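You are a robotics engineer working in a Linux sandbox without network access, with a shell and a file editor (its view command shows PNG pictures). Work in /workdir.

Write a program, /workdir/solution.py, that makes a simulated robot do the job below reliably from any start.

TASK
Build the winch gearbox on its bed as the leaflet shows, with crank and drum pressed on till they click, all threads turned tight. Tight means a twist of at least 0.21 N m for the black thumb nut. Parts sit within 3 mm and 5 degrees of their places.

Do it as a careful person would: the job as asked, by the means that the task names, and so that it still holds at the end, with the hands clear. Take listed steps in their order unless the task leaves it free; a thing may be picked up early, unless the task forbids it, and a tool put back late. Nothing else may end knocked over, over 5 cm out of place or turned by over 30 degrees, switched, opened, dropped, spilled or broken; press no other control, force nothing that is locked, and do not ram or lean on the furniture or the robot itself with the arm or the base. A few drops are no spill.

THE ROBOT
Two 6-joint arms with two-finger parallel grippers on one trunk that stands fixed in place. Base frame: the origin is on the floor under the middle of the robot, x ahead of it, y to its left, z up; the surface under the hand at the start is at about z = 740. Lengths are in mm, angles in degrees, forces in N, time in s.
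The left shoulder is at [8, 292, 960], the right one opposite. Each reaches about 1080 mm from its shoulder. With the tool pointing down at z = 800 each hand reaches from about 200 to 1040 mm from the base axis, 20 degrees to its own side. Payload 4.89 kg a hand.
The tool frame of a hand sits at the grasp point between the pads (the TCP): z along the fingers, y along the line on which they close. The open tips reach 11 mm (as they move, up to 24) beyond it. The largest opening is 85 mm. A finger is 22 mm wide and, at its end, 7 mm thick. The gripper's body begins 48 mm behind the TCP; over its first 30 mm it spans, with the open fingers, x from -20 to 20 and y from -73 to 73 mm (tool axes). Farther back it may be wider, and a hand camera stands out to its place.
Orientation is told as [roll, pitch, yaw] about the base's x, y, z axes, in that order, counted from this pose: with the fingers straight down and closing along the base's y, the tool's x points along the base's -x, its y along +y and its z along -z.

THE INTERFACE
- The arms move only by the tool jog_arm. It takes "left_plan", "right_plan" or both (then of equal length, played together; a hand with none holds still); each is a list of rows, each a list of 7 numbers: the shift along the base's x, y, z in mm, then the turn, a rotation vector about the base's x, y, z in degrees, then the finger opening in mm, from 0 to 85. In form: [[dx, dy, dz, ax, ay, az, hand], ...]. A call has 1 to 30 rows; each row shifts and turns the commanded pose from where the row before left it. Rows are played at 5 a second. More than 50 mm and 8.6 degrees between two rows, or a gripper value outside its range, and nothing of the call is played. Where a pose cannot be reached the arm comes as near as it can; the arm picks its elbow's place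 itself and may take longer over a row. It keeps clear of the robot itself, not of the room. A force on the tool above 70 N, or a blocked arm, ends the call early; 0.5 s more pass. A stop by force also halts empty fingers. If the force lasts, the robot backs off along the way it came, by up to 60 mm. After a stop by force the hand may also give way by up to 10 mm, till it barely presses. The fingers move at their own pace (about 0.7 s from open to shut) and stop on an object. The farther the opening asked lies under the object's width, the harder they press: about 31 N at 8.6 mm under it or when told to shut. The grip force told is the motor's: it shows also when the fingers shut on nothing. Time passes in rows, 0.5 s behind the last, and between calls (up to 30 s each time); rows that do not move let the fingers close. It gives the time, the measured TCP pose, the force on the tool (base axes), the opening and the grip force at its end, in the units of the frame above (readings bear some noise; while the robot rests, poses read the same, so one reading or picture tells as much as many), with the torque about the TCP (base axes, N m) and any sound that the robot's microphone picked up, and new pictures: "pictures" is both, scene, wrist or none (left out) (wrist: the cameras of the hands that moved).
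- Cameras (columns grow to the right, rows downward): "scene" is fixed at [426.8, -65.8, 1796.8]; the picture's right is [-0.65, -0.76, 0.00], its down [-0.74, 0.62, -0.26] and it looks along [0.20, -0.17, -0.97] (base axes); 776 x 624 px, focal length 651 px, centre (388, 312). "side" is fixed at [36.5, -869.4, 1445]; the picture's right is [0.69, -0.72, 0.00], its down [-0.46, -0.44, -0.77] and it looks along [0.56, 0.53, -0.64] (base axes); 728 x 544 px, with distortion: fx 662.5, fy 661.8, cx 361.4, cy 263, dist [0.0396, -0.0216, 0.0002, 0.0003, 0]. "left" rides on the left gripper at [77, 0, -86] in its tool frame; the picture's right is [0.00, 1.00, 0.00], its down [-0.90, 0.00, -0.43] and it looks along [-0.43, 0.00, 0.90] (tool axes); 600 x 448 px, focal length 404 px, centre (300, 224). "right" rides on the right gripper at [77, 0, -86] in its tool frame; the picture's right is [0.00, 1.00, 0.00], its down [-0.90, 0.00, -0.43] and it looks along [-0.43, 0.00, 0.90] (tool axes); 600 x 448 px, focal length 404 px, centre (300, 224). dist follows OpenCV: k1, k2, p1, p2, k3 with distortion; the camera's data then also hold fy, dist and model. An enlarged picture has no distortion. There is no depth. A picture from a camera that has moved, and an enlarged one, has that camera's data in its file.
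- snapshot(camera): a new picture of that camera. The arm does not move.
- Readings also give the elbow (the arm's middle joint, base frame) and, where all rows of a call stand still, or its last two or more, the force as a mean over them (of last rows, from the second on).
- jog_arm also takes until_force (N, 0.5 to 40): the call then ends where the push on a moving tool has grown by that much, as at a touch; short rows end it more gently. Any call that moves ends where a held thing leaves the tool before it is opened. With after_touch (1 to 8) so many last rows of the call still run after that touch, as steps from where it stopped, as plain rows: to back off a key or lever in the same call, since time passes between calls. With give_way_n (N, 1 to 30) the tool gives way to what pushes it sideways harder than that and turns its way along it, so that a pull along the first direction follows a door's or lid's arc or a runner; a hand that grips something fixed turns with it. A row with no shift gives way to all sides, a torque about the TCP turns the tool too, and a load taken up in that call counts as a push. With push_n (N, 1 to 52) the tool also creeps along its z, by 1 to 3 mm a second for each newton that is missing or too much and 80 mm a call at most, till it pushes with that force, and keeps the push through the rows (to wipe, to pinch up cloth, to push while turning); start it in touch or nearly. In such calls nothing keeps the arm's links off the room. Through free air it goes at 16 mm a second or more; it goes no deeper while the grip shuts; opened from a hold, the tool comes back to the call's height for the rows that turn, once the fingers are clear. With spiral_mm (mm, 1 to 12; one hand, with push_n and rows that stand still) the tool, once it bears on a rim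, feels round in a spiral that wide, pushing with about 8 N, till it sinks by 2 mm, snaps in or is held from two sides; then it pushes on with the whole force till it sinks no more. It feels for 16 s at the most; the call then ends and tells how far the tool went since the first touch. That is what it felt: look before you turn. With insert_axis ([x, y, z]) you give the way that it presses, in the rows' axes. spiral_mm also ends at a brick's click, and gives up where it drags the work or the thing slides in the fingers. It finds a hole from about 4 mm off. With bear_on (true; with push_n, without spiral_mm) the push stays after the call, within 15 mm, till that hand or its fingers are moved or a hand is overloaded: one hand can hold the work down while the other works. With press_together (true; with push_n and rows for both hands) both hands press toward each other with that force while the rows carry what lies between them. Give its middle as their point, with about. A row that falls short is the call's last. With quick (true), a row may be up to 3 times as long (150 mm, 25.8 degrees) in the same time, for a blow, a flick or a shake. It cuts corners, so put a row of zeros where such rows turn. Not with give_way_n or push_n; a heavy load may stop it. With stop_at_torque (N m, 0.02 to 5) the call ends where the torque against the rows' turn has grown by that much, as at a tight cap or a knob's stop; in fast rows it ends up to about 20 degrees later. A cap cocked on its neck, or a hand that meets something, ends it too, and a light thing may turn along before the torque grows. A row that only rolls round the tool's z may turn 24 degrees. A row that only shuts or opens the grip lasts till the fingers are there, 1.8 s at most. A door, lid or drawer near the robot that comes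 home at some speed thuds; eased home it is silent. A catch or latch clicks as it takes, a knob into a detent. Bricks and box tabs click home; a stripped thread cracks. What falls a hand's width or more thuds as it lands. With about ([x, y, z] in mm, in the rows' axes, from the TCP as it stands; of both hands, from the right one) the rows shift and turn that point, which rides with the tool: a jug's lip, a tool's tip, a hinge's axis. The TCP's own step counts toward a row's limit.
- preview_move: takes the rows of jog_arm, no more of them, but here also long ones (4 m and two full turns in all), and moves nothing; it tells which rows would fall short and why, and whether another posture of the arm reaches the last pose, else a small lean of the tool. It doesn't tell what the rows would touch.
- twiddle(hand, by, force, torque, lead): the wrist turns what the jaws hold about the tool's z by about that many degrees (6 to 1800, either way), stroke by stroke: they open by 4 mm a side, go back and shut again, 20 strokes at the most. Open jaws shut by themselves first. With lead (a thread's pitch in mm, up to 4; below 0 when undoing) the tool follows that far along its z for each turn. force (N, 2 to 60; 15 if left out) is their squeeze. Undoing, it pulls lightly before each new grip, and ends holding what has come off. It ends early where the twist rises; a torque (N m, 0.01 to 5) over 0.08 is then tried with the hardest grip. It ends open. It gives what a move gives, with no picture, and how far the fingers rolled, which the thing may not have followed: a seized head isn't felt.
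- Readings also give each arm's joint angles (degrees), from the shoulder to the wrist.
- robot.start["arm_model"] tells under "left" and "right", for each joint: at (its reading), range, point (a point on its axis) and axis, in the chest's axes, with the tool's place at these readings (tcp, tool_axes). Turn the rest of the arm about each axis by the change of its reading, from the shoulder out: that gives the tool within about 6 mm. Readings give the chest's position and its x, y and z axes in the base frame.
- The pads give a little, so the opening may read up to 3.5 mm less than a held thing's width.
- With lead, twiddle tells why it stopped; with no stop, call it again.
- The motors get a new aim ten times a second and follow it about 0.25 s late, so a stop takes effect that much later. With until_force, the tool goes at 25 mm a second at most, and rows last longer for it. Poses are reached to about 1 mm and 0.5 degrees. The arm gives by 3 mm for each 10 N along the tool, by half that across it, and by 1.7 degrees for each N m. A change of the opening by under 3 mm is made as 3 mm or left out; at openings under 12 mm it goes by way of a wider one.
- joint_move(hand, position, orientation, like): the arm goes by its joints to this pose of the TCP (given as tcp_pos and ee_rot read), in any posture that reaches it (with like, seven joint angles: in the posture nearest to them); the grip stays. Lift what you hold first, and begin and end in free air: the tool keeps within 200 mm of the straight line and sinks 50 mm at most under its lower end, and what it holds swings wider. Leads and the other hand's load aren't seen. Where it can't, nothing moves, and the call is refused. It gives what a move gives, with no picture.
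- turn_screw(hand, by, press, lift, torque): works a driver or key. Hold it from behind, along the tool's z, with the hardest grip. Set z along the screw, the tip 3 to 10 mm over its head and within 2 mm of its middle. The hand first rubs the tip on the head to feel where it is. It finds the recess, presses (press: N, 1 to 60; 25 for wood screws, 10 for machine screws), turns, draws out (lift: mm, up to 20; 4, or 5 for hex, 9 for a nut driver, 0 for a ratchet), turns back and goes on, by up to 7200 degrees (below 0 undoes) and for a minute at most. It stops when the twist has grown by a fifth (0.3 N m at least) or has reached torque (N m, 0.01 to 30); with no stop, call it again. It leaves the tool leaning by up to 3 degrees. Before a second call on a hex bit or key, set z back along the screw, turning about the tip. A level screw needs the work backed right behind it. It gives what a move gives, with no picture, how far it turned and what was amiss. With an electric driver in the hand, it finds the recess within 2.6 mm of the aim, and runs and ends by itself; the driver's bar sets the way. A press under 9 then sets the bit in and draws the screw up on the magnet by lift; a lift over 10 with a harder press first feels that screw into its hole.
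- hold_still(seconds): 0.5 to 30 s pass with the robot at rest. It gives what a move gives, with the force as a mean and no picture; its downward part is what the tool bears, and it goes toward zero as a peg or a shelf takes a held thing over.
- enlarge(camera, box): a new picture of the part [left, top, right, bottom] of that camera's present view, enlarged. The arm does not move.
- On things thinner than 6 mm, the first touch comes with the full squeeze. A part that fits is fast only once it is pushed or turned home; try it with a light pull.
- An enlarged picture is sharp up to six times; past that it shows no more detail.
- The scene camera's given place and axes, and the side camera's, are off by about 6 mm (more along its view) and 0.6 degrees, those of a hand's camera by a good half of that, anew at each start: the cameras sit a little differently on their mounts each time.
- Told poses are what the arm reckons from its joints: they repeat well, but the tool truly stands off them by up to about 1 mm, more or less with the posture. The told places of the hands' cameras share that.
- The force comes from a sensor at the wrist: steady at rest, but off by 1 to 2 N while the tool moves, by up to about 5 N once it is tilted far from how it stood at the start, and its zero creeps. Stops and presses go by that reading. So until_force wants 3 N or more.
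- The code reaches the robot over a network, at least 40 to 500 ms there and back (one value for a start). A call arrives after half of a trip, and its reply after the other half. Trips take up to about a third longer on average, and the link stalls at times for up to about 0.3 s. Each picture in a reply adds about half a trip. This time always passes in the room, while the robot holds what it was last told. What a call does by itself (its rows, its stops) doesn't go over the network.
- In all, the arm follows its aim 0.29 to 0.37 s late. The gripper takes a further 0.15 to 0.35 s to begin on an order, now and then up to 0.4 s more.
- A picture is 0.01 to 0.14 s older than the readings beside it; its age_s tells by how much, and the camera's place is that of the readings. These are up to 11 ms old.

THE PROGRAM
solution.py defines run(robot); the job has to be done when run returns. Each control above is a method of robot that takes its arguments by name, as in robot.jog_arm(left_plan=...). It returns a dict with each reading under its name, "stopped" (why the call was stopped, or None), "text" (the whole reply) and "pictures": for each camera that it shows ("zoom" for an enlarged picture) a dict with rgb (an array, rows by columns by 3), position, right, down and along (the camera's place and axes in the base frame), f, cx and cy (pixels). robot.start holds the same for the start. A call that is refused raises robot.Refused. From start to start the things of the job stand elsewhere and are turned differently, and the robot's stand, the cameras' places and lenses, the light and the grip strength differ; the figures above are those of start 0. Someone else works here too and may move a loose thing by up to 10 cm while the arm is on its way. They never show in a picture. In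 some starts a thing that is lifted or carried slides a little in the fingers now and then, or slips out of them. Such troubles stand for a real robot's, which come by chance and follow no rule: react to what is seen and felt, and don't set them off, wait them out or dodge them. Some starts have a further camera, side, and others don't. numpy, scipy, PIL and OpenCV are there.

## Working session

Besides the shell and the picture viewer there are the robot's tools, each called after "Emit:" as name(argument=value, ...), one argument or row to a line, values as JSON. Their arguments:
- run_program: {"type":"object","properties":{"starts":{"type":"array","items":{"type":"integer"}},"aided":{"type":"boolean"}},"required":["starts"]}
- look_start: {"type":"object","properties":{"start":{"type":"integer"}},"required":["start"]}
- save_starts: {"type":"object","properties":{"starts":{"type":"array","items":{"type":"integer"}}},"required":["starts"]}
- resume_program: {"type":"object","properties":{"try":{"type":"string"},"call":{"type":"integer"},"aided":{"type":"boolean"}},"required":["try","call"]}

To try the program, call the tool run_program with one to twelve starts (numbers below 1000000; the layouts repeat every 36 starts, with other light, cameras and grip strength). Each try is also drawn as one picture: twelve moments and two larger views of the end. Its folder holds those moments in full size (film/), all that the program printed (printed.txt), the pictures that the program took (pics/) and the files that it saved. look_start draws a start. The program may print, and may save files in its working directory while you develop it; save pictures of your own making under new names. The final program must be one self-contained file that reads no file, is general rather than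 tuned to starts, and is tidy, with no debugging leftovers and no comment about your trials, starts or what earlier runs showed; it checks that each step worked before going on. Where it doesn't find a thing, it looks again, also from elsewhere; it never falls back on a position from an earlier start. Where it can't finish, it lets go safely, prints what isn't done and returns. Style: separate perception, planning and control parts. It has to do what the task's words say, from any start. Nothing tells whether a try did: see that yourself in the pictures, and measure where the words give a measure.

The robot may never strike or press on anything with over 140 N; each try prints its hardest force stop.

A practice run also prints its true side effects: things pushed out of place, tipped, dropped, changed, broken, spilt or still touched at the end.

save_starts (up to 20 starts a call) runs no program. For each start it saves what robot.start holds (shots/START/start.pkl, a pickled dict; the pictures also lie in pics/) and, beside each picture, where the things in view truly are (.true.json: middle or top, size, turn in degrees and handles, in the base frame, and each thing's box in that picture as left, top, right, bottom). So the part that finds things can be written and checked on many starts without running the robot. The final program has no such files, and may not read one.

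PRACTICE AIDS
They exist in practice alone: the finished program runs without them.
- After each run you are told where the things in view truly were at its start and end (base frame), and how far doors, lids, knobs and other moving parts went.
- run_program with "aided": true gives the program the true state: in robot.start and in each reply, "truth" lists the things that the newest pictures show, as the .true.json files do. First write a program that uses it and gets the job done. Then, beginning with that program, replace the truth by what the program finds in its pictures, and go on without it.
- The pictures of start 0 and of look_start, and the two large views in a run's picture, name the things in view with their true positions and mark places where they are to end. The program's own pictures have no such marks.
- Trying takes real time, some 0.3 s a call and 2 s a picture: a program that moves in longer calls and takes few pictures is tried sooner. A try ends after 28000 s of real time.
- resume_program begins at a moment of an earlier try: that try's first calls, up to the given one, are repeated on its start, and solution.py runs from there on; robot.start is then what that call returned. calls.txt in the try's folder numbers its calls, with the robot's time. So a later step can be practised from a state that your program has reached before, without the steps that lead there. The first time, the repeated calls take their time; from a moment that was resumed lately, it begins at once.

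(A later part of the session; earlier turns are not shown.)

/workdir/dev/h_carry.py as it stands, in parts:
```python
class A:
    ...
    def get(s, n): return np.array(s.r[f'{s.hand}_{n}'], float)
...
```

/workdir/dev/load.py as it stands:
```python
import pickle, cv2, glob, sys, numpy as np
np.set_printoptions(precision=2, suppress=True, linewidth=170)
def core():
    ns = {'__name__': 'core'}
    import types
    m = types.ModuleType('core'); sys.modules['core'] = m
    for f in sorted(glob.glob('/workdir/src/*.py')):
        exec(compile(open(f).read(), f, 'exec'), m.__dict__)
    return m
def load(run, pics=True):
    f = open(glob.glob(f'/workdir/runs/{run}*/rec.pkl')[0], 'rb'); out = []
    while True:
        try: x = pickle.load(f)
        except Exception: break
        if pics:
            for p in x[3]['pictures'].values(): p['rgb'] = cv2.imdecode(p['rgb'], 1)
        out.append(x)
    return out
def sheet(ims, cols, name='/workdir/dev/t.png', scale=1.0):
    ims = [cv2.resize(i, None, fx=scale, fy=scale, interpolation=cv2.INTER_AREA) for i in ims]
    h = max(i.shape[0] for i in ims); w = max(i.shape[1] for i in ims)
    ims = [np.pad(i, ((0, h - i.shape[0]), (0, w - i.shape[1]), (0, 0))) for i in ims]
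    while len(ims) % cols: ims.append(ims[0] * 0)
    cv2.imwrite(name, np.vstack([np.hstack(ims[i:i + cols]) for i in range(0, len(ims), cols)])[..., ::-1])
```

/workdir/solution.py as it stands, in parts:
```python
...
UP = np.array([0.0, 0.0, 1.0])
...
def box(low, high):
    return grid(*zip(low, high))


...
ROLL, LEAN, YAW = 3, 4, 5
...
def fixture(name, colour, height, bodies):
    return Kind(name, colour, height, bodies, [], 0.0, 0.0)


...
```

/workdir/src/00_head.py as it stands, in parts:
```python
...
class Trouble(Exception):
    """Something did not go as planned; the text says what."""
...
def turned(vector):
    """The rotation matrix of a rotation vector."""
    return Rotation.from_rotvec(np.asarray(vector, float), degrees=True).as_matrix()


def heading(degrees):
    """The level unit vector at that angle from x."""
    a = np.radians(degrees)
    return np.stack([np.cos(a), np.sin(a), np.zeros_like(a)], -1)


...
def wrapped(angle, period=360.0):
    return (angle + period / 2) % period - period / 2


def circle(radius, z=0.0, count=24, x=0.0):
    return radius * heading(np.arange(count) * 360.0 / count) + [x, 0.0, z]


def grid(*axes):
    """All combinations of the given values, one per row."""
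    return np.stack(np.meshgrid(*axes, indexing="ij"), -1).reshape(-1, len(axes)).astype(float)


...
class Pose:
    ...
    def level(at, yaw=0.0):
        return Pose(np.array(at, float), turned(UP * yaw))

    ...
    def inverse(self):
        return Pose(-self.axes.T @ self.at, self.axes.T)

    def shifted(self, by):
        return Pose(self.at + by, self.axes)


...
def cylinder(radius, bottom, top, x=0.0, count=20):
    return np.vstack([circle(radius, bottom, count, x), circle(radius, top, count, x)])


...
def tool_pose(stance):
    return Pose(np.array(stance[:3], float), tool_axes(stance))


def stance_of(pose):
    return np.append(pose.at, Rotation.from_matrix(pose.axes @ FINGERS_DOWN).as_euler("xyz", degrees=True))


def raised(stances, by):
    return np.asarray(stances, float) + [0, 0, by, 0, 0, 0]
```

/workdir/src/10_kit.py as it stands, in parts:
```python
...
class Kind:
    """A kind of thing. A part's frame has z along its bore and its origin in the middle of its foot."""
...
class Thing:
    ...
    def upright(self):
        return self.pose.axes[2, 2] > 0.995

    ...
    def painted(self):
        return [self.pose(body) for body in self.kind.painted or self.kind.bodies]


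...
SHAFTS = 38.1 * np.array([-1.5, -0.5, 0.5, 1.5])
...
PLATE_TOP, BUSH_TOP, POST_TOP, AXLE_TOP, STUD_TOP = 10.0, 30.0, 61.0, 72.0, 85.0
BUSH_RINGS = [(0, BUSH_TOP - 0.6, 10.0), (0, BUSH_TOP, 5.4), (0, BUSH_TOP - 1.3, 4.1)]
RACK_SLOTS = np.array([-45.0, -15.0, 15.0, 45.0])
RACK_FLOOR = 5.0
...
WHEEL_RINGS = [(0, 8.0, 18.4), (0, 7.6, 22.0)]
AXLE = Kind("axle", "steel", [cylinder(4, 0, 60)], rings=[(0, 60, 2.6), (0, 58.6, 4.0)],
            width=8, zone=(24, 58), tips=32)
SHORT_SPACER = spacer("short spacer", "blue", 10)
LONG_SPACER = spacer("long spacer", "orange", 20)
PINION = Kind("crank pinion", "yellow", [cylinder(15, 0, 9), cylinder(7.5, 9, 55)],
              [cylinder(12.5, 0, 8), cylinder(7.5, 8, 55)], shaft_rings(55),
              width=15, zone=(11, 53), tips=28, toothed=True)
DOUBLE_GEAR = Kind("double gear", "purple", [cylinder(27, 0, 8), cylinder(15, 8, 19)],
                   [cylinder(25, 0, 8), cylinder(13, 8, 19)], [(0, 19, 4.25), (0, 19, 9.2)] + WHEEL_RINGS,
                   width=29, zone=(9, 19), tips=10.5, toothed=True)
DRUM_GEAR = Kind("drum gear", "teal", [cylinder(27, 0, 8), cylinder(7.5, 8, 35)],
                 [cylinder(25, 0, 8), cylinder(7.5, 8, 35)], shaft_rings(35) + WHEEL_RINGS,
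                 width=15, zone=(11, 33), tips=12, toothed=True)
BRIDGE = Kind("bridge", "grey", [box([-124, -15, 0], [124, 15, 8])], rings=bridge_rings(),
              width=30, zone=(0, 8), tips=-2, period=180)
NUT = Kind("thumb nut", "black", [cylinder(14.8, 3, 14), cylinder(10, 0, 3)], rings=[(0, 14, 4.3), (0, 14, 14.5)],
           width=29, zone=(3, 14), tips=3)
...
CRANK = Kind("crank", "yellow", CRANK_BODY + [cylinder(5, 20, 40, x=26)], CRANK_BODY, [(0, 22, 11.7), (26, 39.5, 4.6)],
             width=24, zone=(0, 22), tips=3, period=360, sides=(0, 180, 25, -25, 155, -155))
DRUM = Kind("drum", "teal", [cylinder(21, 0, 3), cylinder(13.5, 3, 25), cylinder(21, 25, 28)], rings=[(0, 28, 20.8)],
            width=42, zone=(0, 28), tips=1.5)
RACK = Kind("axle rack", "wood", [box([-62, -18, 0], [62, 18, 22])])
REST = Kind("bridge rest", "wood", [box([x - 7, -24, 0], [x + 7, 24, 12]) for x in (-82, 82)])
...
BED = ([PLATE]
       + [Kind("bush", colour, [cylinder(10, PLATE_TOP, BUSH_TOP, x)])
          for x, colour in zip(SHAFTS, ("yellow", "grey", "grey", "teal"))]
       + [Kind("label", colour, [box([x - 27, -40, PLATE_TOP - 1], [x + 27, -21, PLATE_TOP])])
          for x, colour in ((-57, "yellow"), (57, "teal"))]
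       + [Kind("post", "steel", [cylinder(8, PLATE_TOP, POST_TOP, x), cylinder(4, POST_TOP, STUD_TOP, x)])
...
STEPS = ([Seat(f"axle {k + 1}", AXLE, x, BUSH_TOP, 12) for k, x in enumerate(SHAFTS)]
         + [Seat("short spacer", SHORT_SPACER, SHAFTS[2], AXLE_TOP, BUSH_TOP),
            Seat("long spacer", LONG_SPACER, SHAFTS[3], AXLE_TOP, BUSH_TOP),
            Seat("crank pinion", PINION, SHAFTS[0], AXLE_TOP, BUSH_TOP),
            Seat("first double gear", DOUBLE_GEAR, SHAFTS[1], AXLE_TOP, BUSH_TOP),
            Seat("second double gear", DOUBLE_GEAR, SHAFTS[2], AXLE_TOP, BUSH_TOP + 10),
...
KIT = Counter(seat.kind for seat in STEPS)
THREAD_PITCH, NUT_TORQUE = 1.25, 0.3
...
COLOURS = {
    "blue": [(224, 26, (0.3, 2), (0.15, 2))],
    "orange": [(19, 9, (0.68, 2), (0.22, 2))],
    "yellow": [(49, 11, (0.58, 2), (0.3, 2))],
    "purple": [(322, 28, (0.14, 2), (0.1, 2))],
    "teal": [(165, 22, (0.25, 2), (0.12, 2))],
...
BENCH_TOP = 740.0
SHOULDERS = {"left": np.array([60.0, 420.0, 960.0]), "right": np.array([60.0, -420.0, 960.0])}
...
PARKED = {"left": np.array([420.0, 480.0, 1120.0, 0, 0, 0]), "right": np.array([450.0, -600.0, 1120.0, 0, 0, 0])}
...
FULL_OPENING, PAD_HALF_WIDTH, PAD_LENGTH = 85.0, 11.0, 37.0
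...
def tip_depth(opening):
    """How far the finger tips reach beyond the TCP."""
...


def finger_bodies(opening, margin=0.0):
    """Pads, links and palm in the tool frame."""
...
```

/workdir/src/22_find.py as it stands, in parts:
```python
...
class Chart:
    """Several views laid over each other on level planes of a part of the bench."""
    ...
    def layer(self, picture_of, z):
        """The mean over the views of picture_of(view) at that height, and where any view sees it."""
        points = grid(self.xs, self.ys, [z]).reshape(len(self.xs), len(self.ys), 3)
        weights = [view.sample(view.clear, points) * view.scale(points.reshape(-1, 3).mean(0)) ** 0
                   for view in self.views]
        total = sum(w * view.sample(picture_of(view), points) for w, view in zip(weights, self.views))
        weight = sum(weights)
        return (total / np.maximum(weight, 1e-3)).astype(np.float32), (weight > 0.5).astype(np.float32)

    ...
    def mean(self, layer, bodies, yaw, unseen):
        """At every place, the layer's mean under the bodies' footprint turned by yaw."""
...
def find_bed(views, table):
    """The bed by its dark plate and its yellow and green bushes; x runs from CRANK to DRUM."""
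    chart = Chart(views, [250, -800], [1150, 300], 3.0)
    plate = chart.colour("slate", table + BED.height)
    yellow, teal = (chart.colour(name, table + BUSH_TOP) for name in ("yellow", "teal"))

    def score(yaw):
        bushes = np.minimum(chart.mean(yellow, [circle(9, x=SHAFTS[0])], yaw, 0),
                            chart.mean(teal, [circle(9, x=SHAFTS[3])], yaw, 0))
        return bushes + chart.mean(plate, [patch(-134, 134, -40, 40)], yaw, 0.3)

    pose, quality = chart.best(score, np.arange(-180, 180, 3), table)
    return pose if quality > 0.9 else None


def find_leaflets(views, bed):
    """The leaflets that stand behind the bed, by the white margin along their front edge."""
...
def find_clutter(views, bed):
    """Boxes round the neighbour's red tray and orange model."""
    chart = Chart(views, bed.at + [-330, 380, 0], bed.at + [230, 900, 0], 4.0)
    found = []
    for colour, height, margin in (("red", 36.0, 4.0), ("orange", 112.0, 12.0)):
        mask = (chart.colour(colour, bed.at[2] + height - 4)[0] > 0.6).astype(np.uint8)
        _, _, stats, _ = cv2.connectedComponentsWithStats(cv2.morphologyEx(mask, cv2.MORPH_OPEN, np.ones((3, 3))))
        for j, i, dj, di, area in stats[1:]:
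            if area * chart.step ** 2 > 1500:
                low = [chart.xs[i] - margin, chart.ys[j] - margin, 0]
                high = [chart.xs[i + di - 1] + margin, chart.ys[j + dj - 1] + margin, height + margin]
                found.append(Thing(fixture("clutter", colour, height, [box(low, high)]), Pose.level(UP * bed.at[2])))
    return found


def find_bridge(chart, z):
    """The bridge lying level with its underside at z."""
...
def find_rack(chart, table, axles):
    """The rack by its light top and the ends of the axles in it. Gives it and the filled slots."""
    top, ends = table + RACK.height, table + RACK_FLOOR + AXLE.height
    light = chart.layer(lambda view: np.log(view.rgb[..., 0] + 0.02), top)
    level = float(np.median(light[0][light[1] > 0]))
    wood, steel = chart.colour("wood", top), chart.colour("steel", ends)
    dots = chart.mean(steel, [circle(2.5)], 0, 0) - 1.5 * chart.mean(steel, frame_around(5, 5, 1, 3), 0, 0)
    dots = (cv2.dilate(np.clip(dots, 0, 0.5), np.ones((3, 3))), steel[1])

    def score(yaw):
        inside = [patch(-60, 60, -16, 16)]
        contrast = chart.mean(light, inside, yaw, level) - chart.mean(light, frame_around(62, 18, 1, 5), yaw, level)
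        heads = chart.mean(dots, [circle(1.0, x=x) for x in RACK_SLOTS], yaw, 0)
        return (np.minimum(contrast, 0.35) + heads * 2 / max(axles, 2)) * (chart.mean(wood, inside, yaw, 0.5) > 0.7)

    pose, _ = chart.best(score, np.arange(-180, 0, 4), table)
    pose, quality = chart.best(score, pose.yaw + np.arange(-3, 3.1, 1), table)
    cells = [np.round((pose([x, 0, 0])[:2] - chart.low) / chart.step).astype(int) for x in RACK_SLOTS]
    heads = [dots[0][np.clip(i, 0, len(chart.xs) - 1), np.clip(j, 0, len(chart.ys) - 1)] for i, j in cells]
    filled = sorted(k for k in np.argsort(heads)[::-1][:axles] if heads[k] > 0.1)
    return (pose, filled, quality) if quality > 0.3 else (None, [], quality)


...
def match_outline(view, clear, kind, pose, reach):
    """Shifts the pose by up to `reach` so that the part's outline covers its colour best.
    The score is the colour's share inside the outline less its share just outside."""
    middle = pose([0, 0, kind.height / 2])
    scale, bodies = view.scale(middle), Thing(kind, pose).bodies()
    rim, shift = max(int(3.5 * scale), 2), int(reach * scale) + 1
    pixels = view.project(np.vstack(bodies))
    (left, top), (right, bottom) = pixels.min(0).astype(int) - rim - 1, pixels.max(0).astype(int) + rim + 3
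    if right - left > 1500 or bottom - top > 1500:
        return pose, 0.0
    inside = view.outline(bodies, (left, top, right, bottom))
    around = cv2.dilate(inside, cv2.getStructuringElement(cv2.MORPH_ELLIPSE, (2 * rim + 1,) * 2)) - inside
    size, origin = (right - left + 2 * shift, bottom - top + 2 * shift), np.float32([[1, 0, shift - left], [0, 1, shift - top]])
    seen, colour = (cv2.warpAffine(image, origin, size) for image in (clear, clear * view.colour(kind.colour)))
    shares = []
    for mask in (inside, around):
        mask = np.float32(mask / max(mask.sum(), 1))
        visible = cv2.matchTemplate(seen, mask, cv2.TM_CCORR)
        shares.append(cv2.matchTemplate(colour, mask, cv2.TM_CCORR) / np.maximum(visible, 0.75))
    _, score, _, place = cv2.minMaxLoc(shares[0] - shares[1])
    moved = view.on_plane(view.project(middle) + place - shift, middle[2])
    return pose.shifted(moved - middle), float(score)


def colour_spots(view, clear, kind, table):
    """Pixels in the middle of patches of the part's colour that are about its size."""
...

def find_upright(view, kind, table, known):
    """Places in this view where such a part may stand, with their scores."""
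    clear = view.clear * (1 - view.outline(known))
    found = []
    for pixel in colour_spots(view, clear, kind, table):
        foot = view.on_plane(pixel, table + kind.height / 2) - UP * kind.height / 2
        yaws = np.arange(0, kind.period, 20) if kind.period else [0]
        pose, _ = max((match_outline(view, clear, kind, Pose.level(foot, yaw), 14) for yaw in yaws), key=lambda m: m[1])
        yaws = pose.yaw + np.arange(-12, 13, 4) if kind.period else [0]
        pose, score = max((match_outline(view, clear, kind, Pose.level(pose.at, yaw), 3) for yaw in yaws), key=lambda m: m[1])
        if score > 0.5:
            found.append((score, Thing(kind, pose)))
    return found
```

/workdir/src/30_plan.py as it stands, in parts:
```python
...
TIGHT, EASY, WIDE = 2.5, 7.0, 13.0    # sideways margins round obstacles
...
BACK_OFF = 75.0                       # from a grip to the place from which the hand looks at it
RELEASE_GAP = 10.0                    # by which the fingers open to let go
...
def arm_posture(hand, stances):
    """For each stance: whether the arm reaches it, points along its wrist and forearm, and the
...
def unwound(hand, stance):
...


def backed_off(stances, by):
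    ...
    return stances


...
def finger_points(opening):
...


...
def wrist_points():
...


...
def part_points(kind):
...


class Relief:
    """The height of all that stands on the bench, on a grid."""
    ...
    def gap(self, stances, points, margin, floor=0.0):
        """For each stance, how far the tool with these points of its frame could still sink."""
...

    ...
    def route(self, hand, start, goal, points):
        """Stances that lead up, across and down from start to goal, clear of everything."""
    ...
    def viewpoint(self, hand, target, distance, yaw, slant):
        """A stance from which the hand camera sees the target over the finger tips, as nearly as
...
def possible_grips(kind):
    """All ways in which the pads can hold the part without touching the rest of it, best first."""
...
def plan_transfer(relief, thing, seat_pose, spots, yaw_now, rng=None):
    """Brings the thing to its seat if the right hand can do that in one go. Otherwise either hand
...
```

```bash
cd /workdir && cat > src/20_views.py <<'E'
# ======================================================================================
# Perception: pictures
# ======================================================================================

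WOOD = np.array([140.0, 108.0, 72.0])
NEUTRALS = {"black", "grey", "steel", "paper", "slate"}


def camera_pose(picture):
    axes = np.column_stack([picture["right"], picture["down"], picture["along"]])
    return Pose(np.array(picture["position"], float), Rotation.from_matrix(axes).as_matrix())


def project(picture, camera, points):
    local = (np.asarray(points, float) - camera.at) @ camera.axes
    return local[..., :2] / np.maximum(local[..., 2:], 1.0) * picture["f"] + [picture["cx"] - 0.5, picture["cy"] - 0.5]


def white_balance(rgb, otherwise):
    """Gains that give the bench top its known colour, if the picture shows enough of it."""
    hue, sat, val = cv2.split(cv2.cvtColor(rgb.astype(np.float32) / 255, cv2.COLOR_RGB2HSV))
    wood = (hue > 12) & (hue < 55) & (sat > 0.18) & (sat < 0.7) & (val > 0.2)
    return WOOD / np.median(rgb[wood], 0) if wood.mean() > 0.15 else otherwise


def band(values, low, high, soft):
    """1 between low and high, fading to 0 over the given width at both ends."""
    return np.clip(np.minimum(values - low, high - values) / soft + 0.5, 0, 1)


class View:
    """A hand camera's picture. The mount is the camera's true pose in the frame of its told one;
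    `fingers` holds the convex bodies of the hand."""

    def __init__(self, picture, mount, gains, fingers):
        self.picture, self.fingers, self._maps = picture, fingers, {}
        self.rgb = picture["rgb"].astype(np.float32) * np.float32(gains / 255)
        self.shape = self.rgb.shape[:2]
        self.remount(mount)

    def remount(self, mount):
        self.camera = camera_pose(self.picture) @ mount
        self.clear = 1 - self.outline(self.fingers).astype(np.float32)

    def project(self, points):
        return project(self.picture, self.camera, points)

    def on_plane(self, pixels, z):
        flat = (np.asarray(pixels, float) + 0.5 - [self.picture["cx"], self.picture["cy"]]) / self.picture["f"]
        rays = np.concatenate([flat, np.ones_like(flat[..., :1])], -1) @ self.camera.axes.T
        return self.camera.at + rays * (z - self.camera.at[2]) / rays[..., 2:]

    def depth(self, points):
        return (points - self.camera.at) @ self.camera.axes[:, 2]

    def scale(self, point):
        """Pixels per mm at that place."""
        return self.picture["f"] / max(self.depth(point), 1.0)

    def sample(self, image, points):
        pixels = self.project(points).astype(np.float32)
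        rows = pixels.reshape(-1, pixels.shape[-2], 2)
        values = np.concatenate([cv2.remap(image, rows[k:k + 30000], None, cv2.INTER_LINEAR)
                                 for k in range(0, len(rows), 30000)])
        return values.reshape(pixels.shape[:-1] + image.shape[2:])

    def outline(self, bodies, window=None):
        """The mask of convex bodies, in the whole picture or in [left, top, right, bottom]."""
        left, top, right, bottom = window or (0, 0, self.shape[1], self.shape[0])
        mask = np.zeros((bottom - top, right - left), np.uint8)
        for body in bodies:
            ahead = self.depth(body) - 25
            front = ahead > 0
            if front.any():
                share = ahead[front, None] / (ahead[front, None] - ahead[~front])
                cut = body[front, None] + share[..., None] * (body[~front] - body[front, None])
                pixels = self.project(np.vstack([body[front], cut.reshape(-1, 3)])) - [left, top]
                cv2.fillConvexPoly(mask, cv2.convexHull(np.round(pixels * 16).astype(np.int32)), 1, shift=4)
        return mask

    def clear_of(self, things, colour, point):
        """The clear part of the picture, less the things of like colour and those before the point."""
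        alike = NEUTRALS if colour in NEUTRALS else {colour}
        bodies = [body for thing in things for body in thing.bodies() if thing.kind.colour in alike
                  or (body[:, 2].max() > point[2] and self.depth(body.mean(0)) < self.depth(point))]
        return self.clear * (1 - self.outline(bodies))

    def smooth(self, sigma):
        """The picture's square root, blurred by so many pixels."""
        key = round(max(sigma, 0.6), 1)
        if key not in self._maps:
            self._maps[key] = cv2.GaussianBlur(np.sqrt(self.rgb), (0, 0), key)
        return self._maps[key]

    def colour(self, name):
        """How much each pixel looks like that colour, from 0 to 1."""
        if name not in self._maps:
            hue, sat, val = cv2.split(cv2.cvtColor(cv2.GaussianBlur(self.rgb, (0, 0), 0.7), cv2.COLOR_RGB2HSV))
            total = np.zeros(self.shape, np.float32)
            for middle, spread, sats, vals in COLOURS[name]:
                total = np.maximum(total, band(wrapped(hue - middle), -spread, spread, 6)
                                   * band(sat, *sats, 0.06) * band(val, *vals, 0.05))
            self._maps[name] = total.astype(np.float32)
        return self._maps[name]


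def climb(score, start, steps, rounds=4, reach=2):
    """Coarse-to-fine search for the values with the best score, which takes rows of values."""
    best, steps = np.array(start, float), np.array(steps, float)
    offsets = grid(*[np.arange(-reach, reach + 1) if step else [0] for step in steps])
    for _ in range(rounds):
        for _ in range(4):
            winner = offsets[np.argmax(score(best + offsets * steps))]
            best = best + winner * steps
            if np.abs(winner).max() < reach:
                break
        steps = steps / 2
    return best


# ======================================================================================
# Perception: fitting round edges
# ======================================================================================

class Rings:
    """The round edges (x, z, radius) of something in a given pose. It is tried out in other places
    by rows [dx, dy, dz, turn about its own z]."""

    def __init__(self, rings, pose, count=36):
        self.pose = pose
        self.points = np.vstack([circle(radius, z, count, x) for x, z, radius in rings])
        self.normals = np.tile(circle(1.0, count=count), (len(rings), 1))

    def placed(self, rows, outward):
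        points = self.points + outward * self.normals
        along, across = heading(rows[:, 3])[:, None], heading(rows[:, 3] + 90)[:, None]
        return self.pose(points[:, :1] * along + points[:, 1:2] * across + points[:, 2:] * UP) + rows[:, None, :3]

    def steps(self, view, rows, width, outward=0.0):
        """The colour step across each edge point; 0 where it is hidden."""
        outer, inner = self.placed(rows, outward + width), self.placed(rows, outward - width)
        image = view.smooth(0.6 * width * view.scale(self.pose.at))
        step = np.linalg.norm(view.sample(image, outer) - view.sample(image, inner), axis=-1)
        return step * (view.sample(view.clear, outer) > 0.99) * (view.sample(view.clear, inner) > 0.99)

    def score(self, view, rows, width=None):
        width = width or max(0.25, 0.7 / view.scale(self.pose.at))
        return np.sqrt(self.steps(view, rows, width) + 0.01).mean(-1)

    def support(self, view, row):
        """The share of the visible edge points at which the picture has its strongest step close by."""
        width = max(0.3, 0.8 / view.scale(self.pose.at))
        steps = np.array([self.steps(view, row[None], width, k * width)[0] for k in range(-3, 4)])
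        found = (np.abs(steps.argmax(0) - 3) <= 1) & (steps.max(0) > 0.025)
        return found.sum() / max(np.count_nonzero(steps[3]), 0.4 * len(found))

    def moved(self, row):
        return (self.pose @ Pose.level([0, 0, 0], row[3])).shifted(row[:3])


def fit_rings(view, rings, guess, reach, turning=False):
    """Shifts a pose sideways, and turns it if asked, till its rings lie on edges.
    Gives the pose and how well the picture supports it."""
    edges, step = Rings(rings, guess), max(0.5, reach / 12)
    swing = np.degrees(1.3 / np.abs(edges.points[:, 0]).max()) if turning else 0.0
    span = np.arange(-reach, reach + 0.01, step)
    rows = grid(span, span, [0], swing * np.arange(-3, 4) if turning else [0])
    row = rows[np.argmax(edges.score(view, rows, step))]
    row = climb(lambda rows: edges.score(view, rows), row, [step / 2, step / 2, 0, swing / 2])
    return edges.moved(row), edges.support(view, row)


def sight_held(view, kind, tool, hold):
    """The part's pose in the tool frame after any slide along the pads."""
    edges, slides = Rings(kind.rings, tool @ hold), np.column_stack([tool.axes[:, ::2].T, [0, 0]])
    span = np.arange(-9, 9.1, 0.5)
    shifts = grid(span, span)
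    shift = shifts[np.argmax(edges.score(view, shifts @ slides, 0.5) - 0.001 * np.linalg.norm(shifts, axis=1))]
    shift = climb(lambda rows: edges.score(view, rows @ slides), shift, [0.25, 0.25])
    before, after = (view.project(edges.placed(row[None], 0)).mean((0, 1)) for row in (np.zeros(4), shift @ slides))
    slid = np.linalg.norm(after - before) / view.scale(edges.pose.at) > 1.2
    return hold.shifted([shift[0], 0, shift[1]]) if slid and edges.support(view, shift @ slides) > 0.45 else hold


def sight_on_pin(views, kind, pose, rises):
    """By which of the rises the part sits over this pose; None if it is not on that upright line."""
    edges, rows = Rings(kind.rings, pose), grid([0], [0], rises, [0])
    row = rows[np.argmax(sum(edges.score(view, rows, 0.6) for view in views))]
    supports = [fit_rings(view, kind.rings, edges.moved(row), 1.0, kind.period > 0)[1] for view in views]
    return row[2] if np.median(supports) > 0.45 else None


def calibrate(views, bed, bed_known):
    """How the hand camera truly sits and, unless known, where the bed is, from views of its bushes."""
    row_of_bushes = [(x, z, radius) for x in SHAFTS for _, z, radius in BUSH_RINGS]
    values = np.zeros(10)
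    weights = np.array([0.03] * 3 + [0.3] * 3 + ([100.0] * 4 if bed_known else [0.001, 0.001, 1.0, 0.001]))

    def poses(values):
        return Pose(values[:3], turned(values[3:6])), (bed @ Pose.level([0, 0, 0], values[9])).shifted(values[6:9])

    def misses(values):
        mount, place = poses(values)
        errors = [(project(view.picture, camera_pose(view.picture) @ mount, place([x, 0, BUSH_TOP])) - pixel)
                  / view.scale(bed.at) for view, x, pixel in sightings]
        return np.append(errors, weights * values)

    for reach in (15.0, 15.0, 2.0):
        mount, place = poses(values)
        sightings = []
        for view in views:
            view.remount(mount)
            whole, _ = fit_rings(view, row_of_bushes, place, reach)
            for x in SHAFTS:
                bush, support = fit_rings(view, BUSH_RINGS, Pose.level(whole([x, 0, 0])), 2.5)
                if support > 0.42:
                    sightings.append((view, x, view.project(bush([0, 0, BUSH_TOP]))))
        fit = least_squares(misses, values, loss="soft_l1", f_scale=0.3)
        values = fit.x
    if len(sightings) < 2.5 * len(views) or np.median(np.abs(fit.fun[:-10])) > 0.3:
        raise Trouble("the bushes are not seen well enough")
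    return poses(values)
E
python3 - <<'E'
s=open('/workdir/src/22_find.py').read()
s=s.replace("""        weights = [view.sample(view.clear, points) * view.scale(points.reshape(-1, 3).mean(0)) ** 0
                   for view in self.views]
""","""        weights = [view.sample(view.clear, points) for view in self.views]
""")
s=s.replace("table + BED.height","table + PLATE_TOP")
s=s.replace("""    pose, quality = chart.best(score, np.arange(-180, 180, 3), table)
""","""    pose, _ = chart.best(score, np.arange(-180, 180, 3), table)
    pose, quality = chart.best(score, pose.yaw + np.arange(-3, 3.1, 0.5), table)
""")
s=s.replace("""Thing(fixture("clutter", colour, height, [box(low, high)]), Pose.level(UP * bed.at[2]))""","""Thing(Kind("clutter", colour, [box(low, high)]), Pose.level(UP * bed.at[2]))""")
s=s.replace("Thing(kind, pose).bodies()\n    rim","Thing(kind, pose).painted()\n    rim")
s=s.replace("return (pose, filled, quality) if quality > 0.3 else (None, [], quality)","return (pose, filled) if quality > 0.3 else (None, [])")
s=s[:s.index("def find_upright")]
s+='''def find_upright(view, kind, table, known):
    """Places in this view where such a part may stand, with their scores."""
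    clear = view.clear * (1 - view.outline([body for thing in known for body in thing.bodies()]))
    found = []
    for pixel in colour_spots(view, clear, kind, table):
        pose = Pose.level(view.on_plane(pixel, table + kind.height / 2) - UP * kind.height / 2)
        for turns, reach in ((np.arange(0, 360, 20), 14), (np.arange(-12, 13, 4), 3)):
            pose, score = max((match_outline(view, clear, kind, pose @ Pose.level([0, 0, 0], turn), reach)
                               for turn in (turns if kind.period else [0])), key=lambda match: match[1])
        if score > 0.58:
            found.append((score, Thing(kind, pose)))
    return found


def find_parts(views, kinds, table, known):
    """The best places for the standing parts of these kinds, no two on one spot."""
    matches = [match for kind in kinds for view in views for match in find_upright(view, kind, table, known)]
    found = []
    for _, thing in sorted(matches, key=lambda match: -match[0]):
        apart = all(np.linalg.norm((other.pose.at - thing.pose.at)[:2]) > 24 for other in found)
        if apart and sum(other.kind is thing.kind for other in found) < KIT[thing.kind]:
            found.append(thing)
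    return found


def find_bare_spots(chart, table):
    """Places with bare bench top all round."""
    wood, seen = chart.colour("wood", table)
    size = 2 * int(45 / chart.step) + 1
    bare = cv2.blur(wood * seen, (size, size), borderType=cv2.BORDER_CONSTANT) > 0.88
    return grid(chart.xs[::6], chart.ys[::6], [table])[bare[::6, ::6].ravel()]


def sight(view, thing, others):
    """The exact pose of a thing that was seen about there before; None if it is gone."""
    kind = thing.kind
    pose, score = match_outline(view, view.clear_of(others, kind.colour, thing.middle), kind, thing.pose, 12)
    if not thing.upright:
        return pose if score > 0.4 else None
    for guess, reach in [(pose, 3.0)] * (score > 0.4) + [(thing.pose, 8.0)]:
        pose, support = fit_rings(view, kind.rings, guess, reach, kind.period > 0)
        if support > 0.55:
            return pose
    return None
'''
open('/workdir/src/22_find.py','w').write(s)
s=open('/workdir/src/10_kit.py').read()
s=s.replace("""[cylinder(4, 0, 60)], rings=[(0, 60, 2.6), (0, 58.6, 4.0)],""","""[cylinder(4, 0, 60)], [cylinder(3.6, 58.6, 60)], [(0, 60, 2.6), (0, 58.6, 4.0)],""")
open('/workdir/src/10_kit.py','w').write(s)
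E
cat > src/40_arm.py <<'E'
# ======================================================================================
# Control: the arms
# ======================================================================================

ROW_SHIFT, ROW_TURN, MOST_ROWS = 45.0, 7.5, 30
FEELING_STEP, FEELING_FORCE = 3.0, 8.0


def rows_through(stances):
    poses = [tool_pose(stance) for stance in stances]
    return [[*(b.at - a.at), *Rotation.from_matrix(b.axes @ a.axes.T).as_rotvec(degrees=True)]
            for a, b in zip(poses, poses[1:])]


def gentle_legs(start, goal, pace):
    """Lists of rows for the straight way; each starts and ends gently and fits into one call."""
    length = max(np.linalg.norm((goal - start)[:3]) / ROW_SHIFT, np.linalg.norm((goal - start)[3:]) / ROW_TURN) / pace
    pieces = int(np.ceil(length / (MOST_ROWS - 4)))
    ends = np.linspace(start, goal, pieces + 1)
    count = int(np.ceil(length / max(pieces, 1))) + 2
    steps = np.minimum(np.minimum(np.arange(1, count + 1), np.arange(count, 0, -1)), 3)
    shares = np.append(0, np.cumsum(steps)) / steps.sum()
    return [rows_through(a + shares[:, None] * (b - a)) for a, b in zip(ends, ends[1:])]


class Arm:
    """One arm with its gripper and its camera."""

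    def __init__(self, robot, hand):
        self.robot, self.hand, self.reading = robot, hand, robot.start
        self.opening, self.heard = FULL_OPENING, ""
        self.lens = robot.start["pictures"][hand]
        self.camera = self.pose.inverse() @ camera_pose(self.lens)
        self.mount, self.gains = Pose(np.zeros(3)), white_balance(self.lens["rgb"], np.ones(3))

    @property
    def stance(self):
        return unwound(self.hand, np.append(self.reading[f"{self.hand}_tcp_pos"], self.reading[f"{self.hand}_ee_rot"]))

    @property
    def pose(self):
        return tool_pose(self.stance)

    @property
    def width(self):
        return self.reading[f"{self.hand}_width"]

    def call(self, control, **given):
        """Runs a control, and gives the reason why it stopped early, if it did."""
        try:
            self.reading = getattr(self.robot, control)(**given)
        except self.robot.Refused as refusal:
            raise Trouble(f"{control} was refused: {refusal}")
        self.heard += f" {self.reading.get('heard') or ''}"
        return self.reading["stopped"]

    def jog(self, rows, **options):
        plan = [[*map(float, row), float(self.opening)] for row in rows]
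        return self.call("jog_arm", **{f"{self.hand}_plan": plan}, **options)

    def follow(self, way, pace=1.0):
        """Moves through free air along these stances."""
        corners, calls = [self.stance], [[]]
        for stance in way:
            if np.abs(stance - corners[-1]).max() > 0.2:
                corners.append(stance)
        for leg in (leg for a, b in zip(corners, corners[1:]) for leg in gentle_legs(a, b, pace)):
            if len(calls[-1]) + len(leg) >= MOST_ROWS:
                calls.append([])
            calls[-1] += leg
        for rows in calls:
            stopped = self.jog(rows + [np.zeros(6)])
            if stopped:
                raise Trouble(stopped)
        if np.linalg.norm((self.stance - corners[-1])[:3]) > 4:
            raise Trouble(f"the {self.hand} hand did not get where it was sent")

    def feel(self, goal):
        """Moves slowly towards the goal till it touches something. Gives the way that is left."""
        start, goal = self.stance, unwound(self.hand, goal)
        count = int(np.clip(np.linalg.norm((goal - start)[:3]) / FEELING_STEP, 1, MOST_ROWS))
        self.jog(rows_through(np.linspace(start, goal, count + 1)), until_force=FEELING_FORCE)
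        return np.linalg.norm((self.stance - goal)[:3])

    def press(self, force, turns, **options):
        """Pushes straight down with that force for as many rows as there are turns about the upright."""
        self.jog([[0, 0, 0, 0, 0, turn] for turn in turns], push_n=force, insert_axis=[0, 0, -1], **options)

    def grip(self, opening):
        self.opening = min(opening, FULL_OPENING)
        self.jog([np.zeros(6)])

    def back_off(self, by=BACK_OFF):
        self.follow([backed_off(self.stance, by)], pace=0.5)

    def look(self, point=None, size=0.0):
        """A new view: the whole picture, or the part that shows so many mm round the point."""
        whole = np.array(self.lens["rgb"].shape[1::-1])
        corner, extent = np.zeros(2), whole
        if point is not None:
            camera = self.pose @ self.camera @ self.mount
            extent = whole * np.clip(size * self.lens["f"] / np.linalg.norm(point - camera.at) / whole[1], 0.25, 1)
            corner = np.clip(project(self.lens, camera, point) - extent / 2, 0, whole - extent)
        window = [int(round(value)) for value in (*corner, *(corner + extent))]
        picture = self.robot.enlarge(camera=self.hand, box=window)["pictures"]["zoom"]
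        if point is None:
            self.gains = white_balance(picture["rgb"], self.gains)
        fingers = [self.pose(body) for body in finger_bodies(self.width, 0.5)]
        return View(picture, self.mount, white_balance(picture["rgb"], self.gains), fingers)


@dataclass
class Bench:
    """What is known about the things on the bench."""
    bed: Pose = field(default_factory=lambda: Pose.level(UP * BENCH_TOP))
    fixed: list = field(default_factory=list)
    loose: list = field(default_factory=list)
    fitted: list = field(default_factory=list)
    missing: list = field(default_factory=list)     # each with the pose in which it was last known
    spots: np.ndarray = None

    @property
    def table(self):
        return self.bed.at[2]

    def things(self, but=None):
        return [thing for thing in self.fixed + self.loose + self.fitted if thing is not but]

    def relief(self, but=None):
        return Relief(self.table, self.things(but))

    def file(self, thing, under=None):
        """Moves the thing to that list, or takes it out of all."""
        for things in (self.fixed, self.loose, self.fitted, self.missing):
            things[:] = [other for other in things if other is not thing] + [thing] * (things is under)


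class Hands:
    """Moves either arm about the bench while the other one waits out of the way."""

    def __init__(self, robot, bench):
        self.arms, self.bench = {hand: Arm(robot, hand) for hand in ("left", "right")}, bench

    def travel(self, arm, stance, load=None):
        """`load` is the held thing, with its pose in the tool frame."""
        points = [finger_points(round(arm.width))]
        points.append(load.pose(part_points(load.kind)) if load else finger_points(round(arm.opening)))
        arm.follow(self.bench.relief().route(arm.hand, arm.stance, stance, np.vstack(points)), 0.7 if load else 1.0)

    def park(self, but=None):
        for hand, arm in self.arms.items():
            if hand != but and np.abs(arm.stance - PARKED[hand]).max() > 10:
                self.travel(arm, PARKED[hand])

    def send(self, hand, stance, opening):
        self.park(but=hand)
        arm = self.arms[hand]
        arm.opening = min(opening, FULL_OPENING)
        self.travel(arm, stance)
        return arm
E
cat > src/45_scout.py <<'E'
# ======================================================================================
# Control: looking round
# ======================================================================================

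SURVEY_DISTANCE = 430.0
SURVEY = [("left", x, 540) for x in (260, 20, -220)] + [("right", -220, 170), ("right", -220, -270), ("right", 20, -270),
                                                        ("right", 260, -270), ("right", 260, 170), ("right", 20, 170)]
# Distance, yaw and slant of the views of the bed from which each hand camera is calibrated.
CALIBRATION = {"right": [(280, 0, 12), (190, -90, 12), (200, -150, 12), (190, 0, 30), (180, 0, 0), (190, 90, 12), (200, 150, 12)],
               "left": [(330, -45, 40), (200, -45, 40), (220, -100, 30), (220, 10, 30)]}


class Scout:
    """Carries the hand cameras about, and keeps what is known of the bench up to date."""

    def __init__(self, hands, bench):
        self.hands, self.bench = hands, bench

    def view(self, target, distance, yaw=0.0, slant=0.0, size=None, hands=("right", "left")):
        """A list with one view of the target; empty if no hand gets to see it."""
        relief = self.bench.relief()
        options = [(*relief.viewpoint(hand, target, distance, yaw, slant), hand) for hand in hands]
        stance, cost, hand = min(options, key=lambda option: option[1] + 25 * (option[2] == "left"))
        if stance is None:
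            return []
        try:
            arm = self.hands.send(hand, stance, FULL_OPENING)
        except Trouble:
            return []
        return [arm.look(target, size) if size else arm.look()]

    def survey(self, shift=(0, 0, 0)):
        """Views of the whole workplace, by hand."""
        views = {"left": [], "right": []}
        for hand, x, y in SURVEY:
            views[hand] += self.view(self.bench.bed.at + [x, y, 0] + shift, SURVEY_DISTANCE, hands=[hand])
        return views

    def explore(self):
        """Finds the bed, what stands round it, and the parts; calibrates the hand cameras on the way."""
        bench = self.bench
        bench.fixed = [Thing(Kind("unseen", "", [box([200, -1100, 0], [1500, 1100, 275])]), bench.bed)]
        self.hands.park()
        bench.bed = self.look_for_bed()
        surveys = self.survey()
        views = surveys["left"] + surveys["right"]
        self.note_fixtures(views)
        for hand in ("right", "left"):
            mount = self.calibrate_hand(hand)
            for view in surveys[hand]:
                view.remount(mount)
        self.note_fixtures(views)
        chart = self.chart(views)
        bench.spots = find_bare_spots(chart, bench.table)
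        self.note_bridge(chart)
        self.note_rack(chart)
        for kinds in ([SHORT_SPACER, LONG_SPACER, PINION, DOUBLE_GEAR, DRUM_GEAR, CRANK, DRUM], [NUT]):
            bench.loose += find_parts(views, kinds, bench.table, bench.things())

    def look_for_bed(self):
        views = []
        for x, y in itertools.product((650, 850, 450), (-300, 50, -600)):
            views += self.view(np.array([x, y, BENCH_TOP]), SURVEY_DISTANCE, slant=10, hands=["right"])
            bed = find_bed(views, BENCH_TOP) if views else None
            if bed:
                return bed
        raise Trouble("the bed is not found")

    def calibrate_hand(self, hand):
        arm, views = self.hands.arms[hand], []
        for farther in (0, 40):
            for distance, yaw, slant in CALIBRATION[hand]:
                views += self.view(self.bench.bed([0, 0, BUSH_TOP]), distance + farther, yaw, slant, 150, [hand])
            try:
                arm.mount, self.bench.bed = calibrate(views, self.bench.bed, hand == "left")
                return arm.mount
            except Trouble as trouble:
                print(f"{hand} camera: {trouble}")
        if hand == "right":
            raise Trouble("the right hand camera cannot be calibrated")
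        return arm.mount

    def chart(self, views):
        return Chart(views, self.bench.bed.at + [-340, -600, 0], self.bench.bed.at + [440, 560, 0])

    def note_fixtures(self, views):
        bed = self.bench.bed
        self.bench.fixed = [Thing(kind, bed) for kind in BED] + find_leaflets(views, bed) + find_clutter(views, bed)

    def replace(self, kinds, things):
        """Drops what was known about loose things of these kinds in favour of the new ones."""
        for thing in self.bench.fixed + self.bench.loose:
            if thing.kind in kinds:
                self.bench.file(thing)
        for thing in things:
            self.bench.file(thing, self.bench.loose if thing.kind in KIT else self.bench.fixed)

    def note_bridge(self, chart):
        pose = find_bridge(chart, self.bench.table + REST.height)
        if pose:
            self.replace([BRIDGE, REST], [Thing(BRIDGE, pose), Thing(REST, pose.shifted(-UP * REST.height))])

    def note_rack(self, chart):
        pose, filled = find_rack(chart, self.bench.table, self.wanted(AXLE))
        if pose:
            self.replace([RACK, AXLE], [Thing(RACK, pose)] + [Thing(AXLE, pose @ Pose.level([RACK_SLOTS[k], 0, RACK_FLOOR]))
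                                                              for k in filled])

    def wanted(self, kind):
        return KIT[kind] - sum(thing.kind is kind for thing in self.bench.fitted)

    def known(self, kind):
        return [thing for thing in self.bench.loose if thing.kind is kind]

    def find(self, kind):
        """The loose parts of this kind, after a search for any that went missing."""
        lost = [thing for thing in self.bench.missing if thing.kind is kind]
        for thing in lost:
            self.bench.file(thing)
            place = np.append(thing.middle[:2], self.bench.table)
            self.search(kind, self.view(place, 340, 0, 5) + self.view(place, 340, 90, 5))
        for shift in ([0, 0, 0], [-90, 110, 0]):
            if len(self.known(kind)) < (self.wanted(kind) if lost else 1):
                self.search(kind, sum(self.survey(shift).values(), []))
                lost = []
        if not self.known(kind):
            raise Trouble(f"no {kind.name} is found")
        return self.known(kind)

    def search(self, kind, views):
        bench = self.bench
        if kind is AXLE:
            self.note_rack(self.chart(views))
        elif kind is BRIDGE:
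            self.note_bridge(self.chart(views))
        else:
            found = find_parts(views, [kind], bench.table, bench.things())
            bench.loose += found[:self.wanted(kind) - len(self.known(kind))]

    def height_on_pin(self, thing, rises):
        """By how much the thing sits over the pose in which it is believed to be; None if it is gone.
        The right hand has just backed off from it."""
        kind = thing.kind
        views = [self.hands.arms["right"].look(thing.pose(UP * kind.height), view_size(kind))]
        rise = sight_on_pin(views, kind, thing.pose, rises)
        if rise is None or abs(rise) > SEATED:
            for yaw in (0, 100, -100):
                views += self.view(thing.pose(UP * kind.height), 180, yaw, 25, view_size(kind), ["right"])
            rise = sight_on_pin(views, kind, thing.pose, rises)
        return rise


def view_size(kind):
    """How many mm a close view of such a part should show."""
    return 45 + 2 * max(abs(x) + radius for x, _, radius in kind.rings)
E
cat > src/50_job.py <<'E'
# ======================================================================================
# Control: the job
# ======================================================================================

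ATTEMPTS = 9
SEATED = 2.5                          # how far over its seat a part may seem to sit
WIGGLE = [3] * 4 + [-3] * 8 + [3] * 4  # degrees a row, to let gear teeth find their gaps
PRESSING_FORCES = (30, 38, 46)


class Builder:
    """Takes the parts to their seats, one step of the leaflet after the other."""

    def __init__(self, robot):
        self.bench = Bench()
        self.hands = Hands(robot, self.bench)
        self.scout = Scout(self.hands, self.bench)
        self.to_do = list(STEPS)
        self.rng = np.random.default_rng(0)
        self.held = None    # arm, thing and its pose in the tool frame

    def build(self):
        self.scout.explore()
        while self.to_do:
            self.fit(self.to_do[0])
            print(f"done: {self.to_do.pop(0).title}")

    def fit(self, seat):
        thing, failures = None, 0
        for _ in range(ATTEMPTS):
            try:
                thing = thing if thing in self.bench.fitted else self.bring(seat, failures > 1)
                if thing:
                    if seat.home:
                        (self.screw if seat.kind is NUT else self.press_home)(thing, seat)
                    return
            except Trouble as trouble:
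                print(f"{seat.title}: {trouble}")
                failures += 1
                self.let_go()
        raise Trouble(f"gave up on the {seat.title}")

    def bring(self, seat, vary):
        """Moves a part to its seat and gives it, or moves it to a handier place and gives None."""
        bench = self.bench
        thing = min(self.scout.find(seat.kind), key=lambda thing: np.linalg.norm(thing.middle - SHOULDERS["right"]))
        transfer = plan_transfer(bench.relief(but=thing), thing, seat.pose(bench.bed, seat.rest), bench.spots,
                                 self.hands.arms["right"].stance[YAW], self.rng if vary else None)
        self.pick(thing, transfer)
        if not transfer.seats:
            return self.set_down(transfer.goal)
        self.insert(seat, transfer.goal)
        rise = self.scout.height_on_pin(thing, np.arange(-10 if seat.home else -3, 22, 0.5))
        if rise is None:
            bench.file(thing, bench.missing)
            raise Trouble("it is not on its seat")
        thing.pose = thing.pose.shifted(UP * rise * (abs(rise) > SEATED))
        if rise > SEATED:
            bench.file(thing, bench.loose)
            raise Trouble(f"it sits {rise:.0f} mm too high")
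        return thing

    def pick(self, thing, transfer):
        bench, kind = self.bench, thing.kind
        grasp = stance_of(thing.pose @ transfer.grip)
        arm = self.hands.send(transfer.hand, backed_off(grasp, BACK_OFF), transfer.opening)
        bench.file(thing, bench.missing)
        pose = sight(arm.look(thing.middle, view_size(kind) + kind.height / 2), thing, bench.things())
        if not pose:
            raise Trouble("it is no longer where it was seen")
        thing.pose = pose
        grasp = unwound(arm.hand, stance_of(pose @ transfer.grip))
        arm.follow([backed_off(grasp, 40)], pace=0.5)
        if arm.feel(grasp) > 3:
            arm.back_off()
            raise Trouble("the fingers met something on the way down")
        arm.grip(0)
        if abs(arm.width - kind.width) > 4:
            arm.grip(transfer.opening)
            arm.back_off()
            raise Trouble("the fingers did not close on it")
        bench.file(thing)
        self.held = (arm, thing, settled_hold(arm.pose.inverse() @ pose, transfer.grip))

    def carry(self, goal, over):
        """Takes the held part to that height over the goal, and looks how it now sits in the fingers.
        Gives the stance that brings it to the goal."""
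        arm, thing, hold = self.held
        self.hands.travel(arm, raised(stance_of(goal @ hold.inverse()), over), Thing(thing.kind, hold))
        self.check_grip()
        view = arm.look((arm.pose @ hold)(UP * thing.kind.height), view_size(thing.kind) - 15)
        hold = sight_held(view, thing.kind, arm.pose, hold)
        self.held = (arm, thing, hold)
        return unwound(arm.hand, stance_of(goal @ hold.inverse()))

    def check_grip(self):
        arm, thing, _ = self.held
        if arm.width < thing.kind.width - 5:
            raise Trouble("it slipped out of the fingers")

    def release(self, pose, under):
        arm, thing, _ = self.held
        self.check_grip()
        arm.grip(thing.kind.width + RELEASE_GAP)
        self.held, thing.pose = None, pose
        self.bench.file(thing, under)
        arm.back_off()

    def set_down(self, goal):
        stance = self.carry(goal, 26)
        self.held[0].feel(raised(stance, -6))
        self.release(goal, self.bench.loose)

    def insert(self, seat, goal):
        arm, thing, _ = self.held
        way = seat.entry - seat.rest
        home = self.carry(goal, way + 14)
        arm.follow([raised(home, way + 4)], pace=0.3)
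        for attempt in range(5):
            arm.feel(np.array([*(arm.stance if attempt else home)[:2], home[2] - 4, *home[3:]]))
            self.check_grip()
            left = arm.stance[2] - home[2]
            if left < SEATED - 0.5:
                return self.release(goal, self.bench.fitted)
            if left > way - 2.5 and attempt:
                arm.press(10, [0] * 5, spiral_mm=5)
            else:
                pin = (goal.at - arm.pose.at) * [1, 1, 0]
                arm.press(10, WIGGLE if thing.kind.toothed else [0] * 8, about=pin.tolist())
        raise Trouble("it does not go on to its seat")

    def screw(self, nut, seat):
        """Turns the nut down its stud till the twist rises to NUT_TORQUE."""
        grasp = self.stance_over(nut, NUT.tips, NUT.width + RELEASE_GAP, but=nut)
        arm = self.hands.send("right", raised(grasp, 25), NUT.width + RELEASE_GAP)
        arm.feel(grasp)
        stopped = None
        for _ in range(6):
            stopped = stopped or arm.call("twiddle", hand="right", by=1800, lead=THREAD_PITCH, torque=NUT_TORQUE)
        arm.grip(NUT.width + RELEASE_GAP)
        arm.back_off()
        nut.pose = seat.pose(self.bench.bed, seat.home)
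        rise = self.scout.height_on_pin(nut, np.arange(-3, 14, 0.5))
        if rise is None:
            self.bench.file(nut, self.bench.missing)
            raise Trouble("it came off its stud")
        if rise > SEATED or "torque asked" not in (stopped or ""):
            nut.pose = nut.pose.shifted(UP * max(rise, 0))
            raise Trouble(f"it is not tight yet ({stopped})")

    def press_home(self, thing, seat):
        """Presses on the part with shut finger tips till it clicks."""
        touch = self.stance_over(thing, thing.kind.height + 1, 0)
        arm = self.hands.send("right", raised(touch, 20), 0)
        arm.feel(raised(touch, -6))
        for force in PRESSING_FORCES:
            if "snap" not in arm.heard:
                arm.press(force, [0] * 10)
        arm.back_off()
        if "snap" not in arm.heard:
            raise Trouble("no click was heard")
        arm.heard = ""

    def stance_over(self, thing, tips, opening, but=None):
        """The upright stance of the right hand with its tips that high over the thing's foot,
        turned so that it has room."""
        relief, now = self.bench.relief(but), self.hands.arms["right"].stance[YAW]
        at = thing.pose.at + UP * (tips + tip_depth(opening))
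        stances = grid(at[:1], at[1:2], at[2:], [0], [0], now + np.arange(-180, 180, 15))
        reached, _, yaws = arm_posture("right", stances)
        cramped = sum(relief.gap(stances, finger_points(opening), margin) < 0 for margin in (TIGHT, EASY))
        return unwound("right", stances[np.argmin(1000 * ~reached + 200 * cramped + np.abs(yaws - now))])

    def let_go(self):
        """Puts a held part back where it came from; one that has slipped out counts as missing."""
        if not self.held:
            return
        arm, thing, hold = self.held
        try:
            self.check_grip()
            self.set_down(thing.pose)
        except Trouble:
            if self.held:
                thing.pose = arm.pose @ hold
                self.bench.file(thing, self.bench.missing)
                self.held = None
                arm.grip(thing.kind.width + RELEASE_GAP)


def run(robot):
    builder = Builder(robot)
    try:
        builder.build()
    except Trouble as trouble:
        print(f"{trouble}. Not done: {', '.join(seat.title for seat in builder.to_do)}")
    try:
        builder.hands.park()
    except Trouble as trouble:
        print(f"the hands are not parked: {trouble}")
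E
python3 - <<'E'
s=open('/workdir/src/30_plan.py').read()
s+='''

def settled_hold(measured, grip):
    """The part's pose in the tool frame once the pads have centred and squared it."""
    error = measured @ grip
    lean = Rotation.from_matrix(error.axes).as_rotvec(degrees=True)[1]
    return Pose(error.at * [1, 0, 1], turned([0, lean, 0])) @ grip.inverse()
'''
open('/workdir/src/30_plan.py','w').write(s)
E
cat > dev/t_plan.py <<'E'
import sys; sys.path.insert(0,'dev')
from load import *
c=core(); globals().update({k:v for k,v in c.__dict__.items() if not k.startswith('__')})
import json,time
K = {'steel axle': AXLE, 'short spacer': SHORT_SPACER, 'long spacer': LONG_SPACER, 'crank pinion': PINION, 'double gear': DOUBLE_GEAR, 'drum gear': DRUM_GEAR, 'bearing bridge': BRIDGE, 'black thumb nut': NUT, 'hand crank': CRANK, 'string drum': DRUM}
t0=time.time()
for k in K.values(): g=possible_grips(k); print(k.name,len(g),g[0].tool.at.round(1),g[0].cost,end='; ')
print(time.time()-t0, len(finger_points(30)), len(wrist_points()))
for s in range(36):
    T=[]
    for f in glob.glob(f'shots/{s}/pics/*.true.json'):
        for t in json.load(open(f))['things']:
            if not any(u['name']==t['name'] and u['centre']==t['centre'] for u in T): T.append(t)
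    print(s,[(t['name'][:9],t['centre'][:2],t['yaw']) for t in T if t['name'] not in K and 'block' not in t['name'] and 'rest' not in t['name']], sum(t['name'] in K for t in T))
E
python3 dev/t_plan.py
```

```text
axle 434 [ 0.   0.  56.2] 0.0; short spacer 250 [-0.  -0.  23.7] 3.0; long spacer 458 [ 0.   0.  26.7] 0.0; crank pinion 440 [ 0.   0.  52.2] 0.0; double gear 92 [ 0.   0.  34.1] 4.390243902439023; drum gear 375 [ 0.   0.  36.2] 0.0; bridge 307 [-0.  -0.  21.5] 6.0; thumb nut 309 [ 0.   0.  26.6] 0.0; crank 1868 [ 0.   0.  26.9] 0.0; drum 478 [ 0.   0.  23.7] 0.0; 7.417152166366577 446 278
0 [('red thumb', [717.0, 210.0], -90.0)] 15
1 [] 15
2 [] 15
3 [('red thumb', [617.0, 310.0], -90.0)] 15
4 [] 15
5 [] 15
6 [('gearbox l', [861.0, -317.0], -92.0)] 15
7 [] 15
8 [] 15
9 [('red thumb', [917.0, 310.0], -90.0)] 15
10 [] 15
11 [('red thumb', [917.0, 210.0], -90.0)] 15
12 [] 15
13 [('red thumb', [617.0, 310.0], -90.0)] 15
14 [] 15
15 [('red thumb', [717.0, 310.0], -90.0)] 15
16 [('red thumb', [817.0, 310.0], -90.0)] 15
17 [('red thumb', [617.0, 310.0], -90.0)] 15
18 [] 15
19 [('red thumb', [817.0, 260.0], -90.0)] 15
20 [] 15
21 [] 15
22 [('red thumb', [717.0, 310.0], -90.0)] 15
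23 [] 15
24 [('red thumb', [617.0, 310.0], -90.0)] 15
25 [] 15
26 [] 15
27 [] 15
28 [] 15
29 [('red thumb', [817.0, 310.0], -90.0)] 15
30 [] 15
31 [] 15
32 [] 15
33 [] 15
34 [] 15
35 [] 15
```

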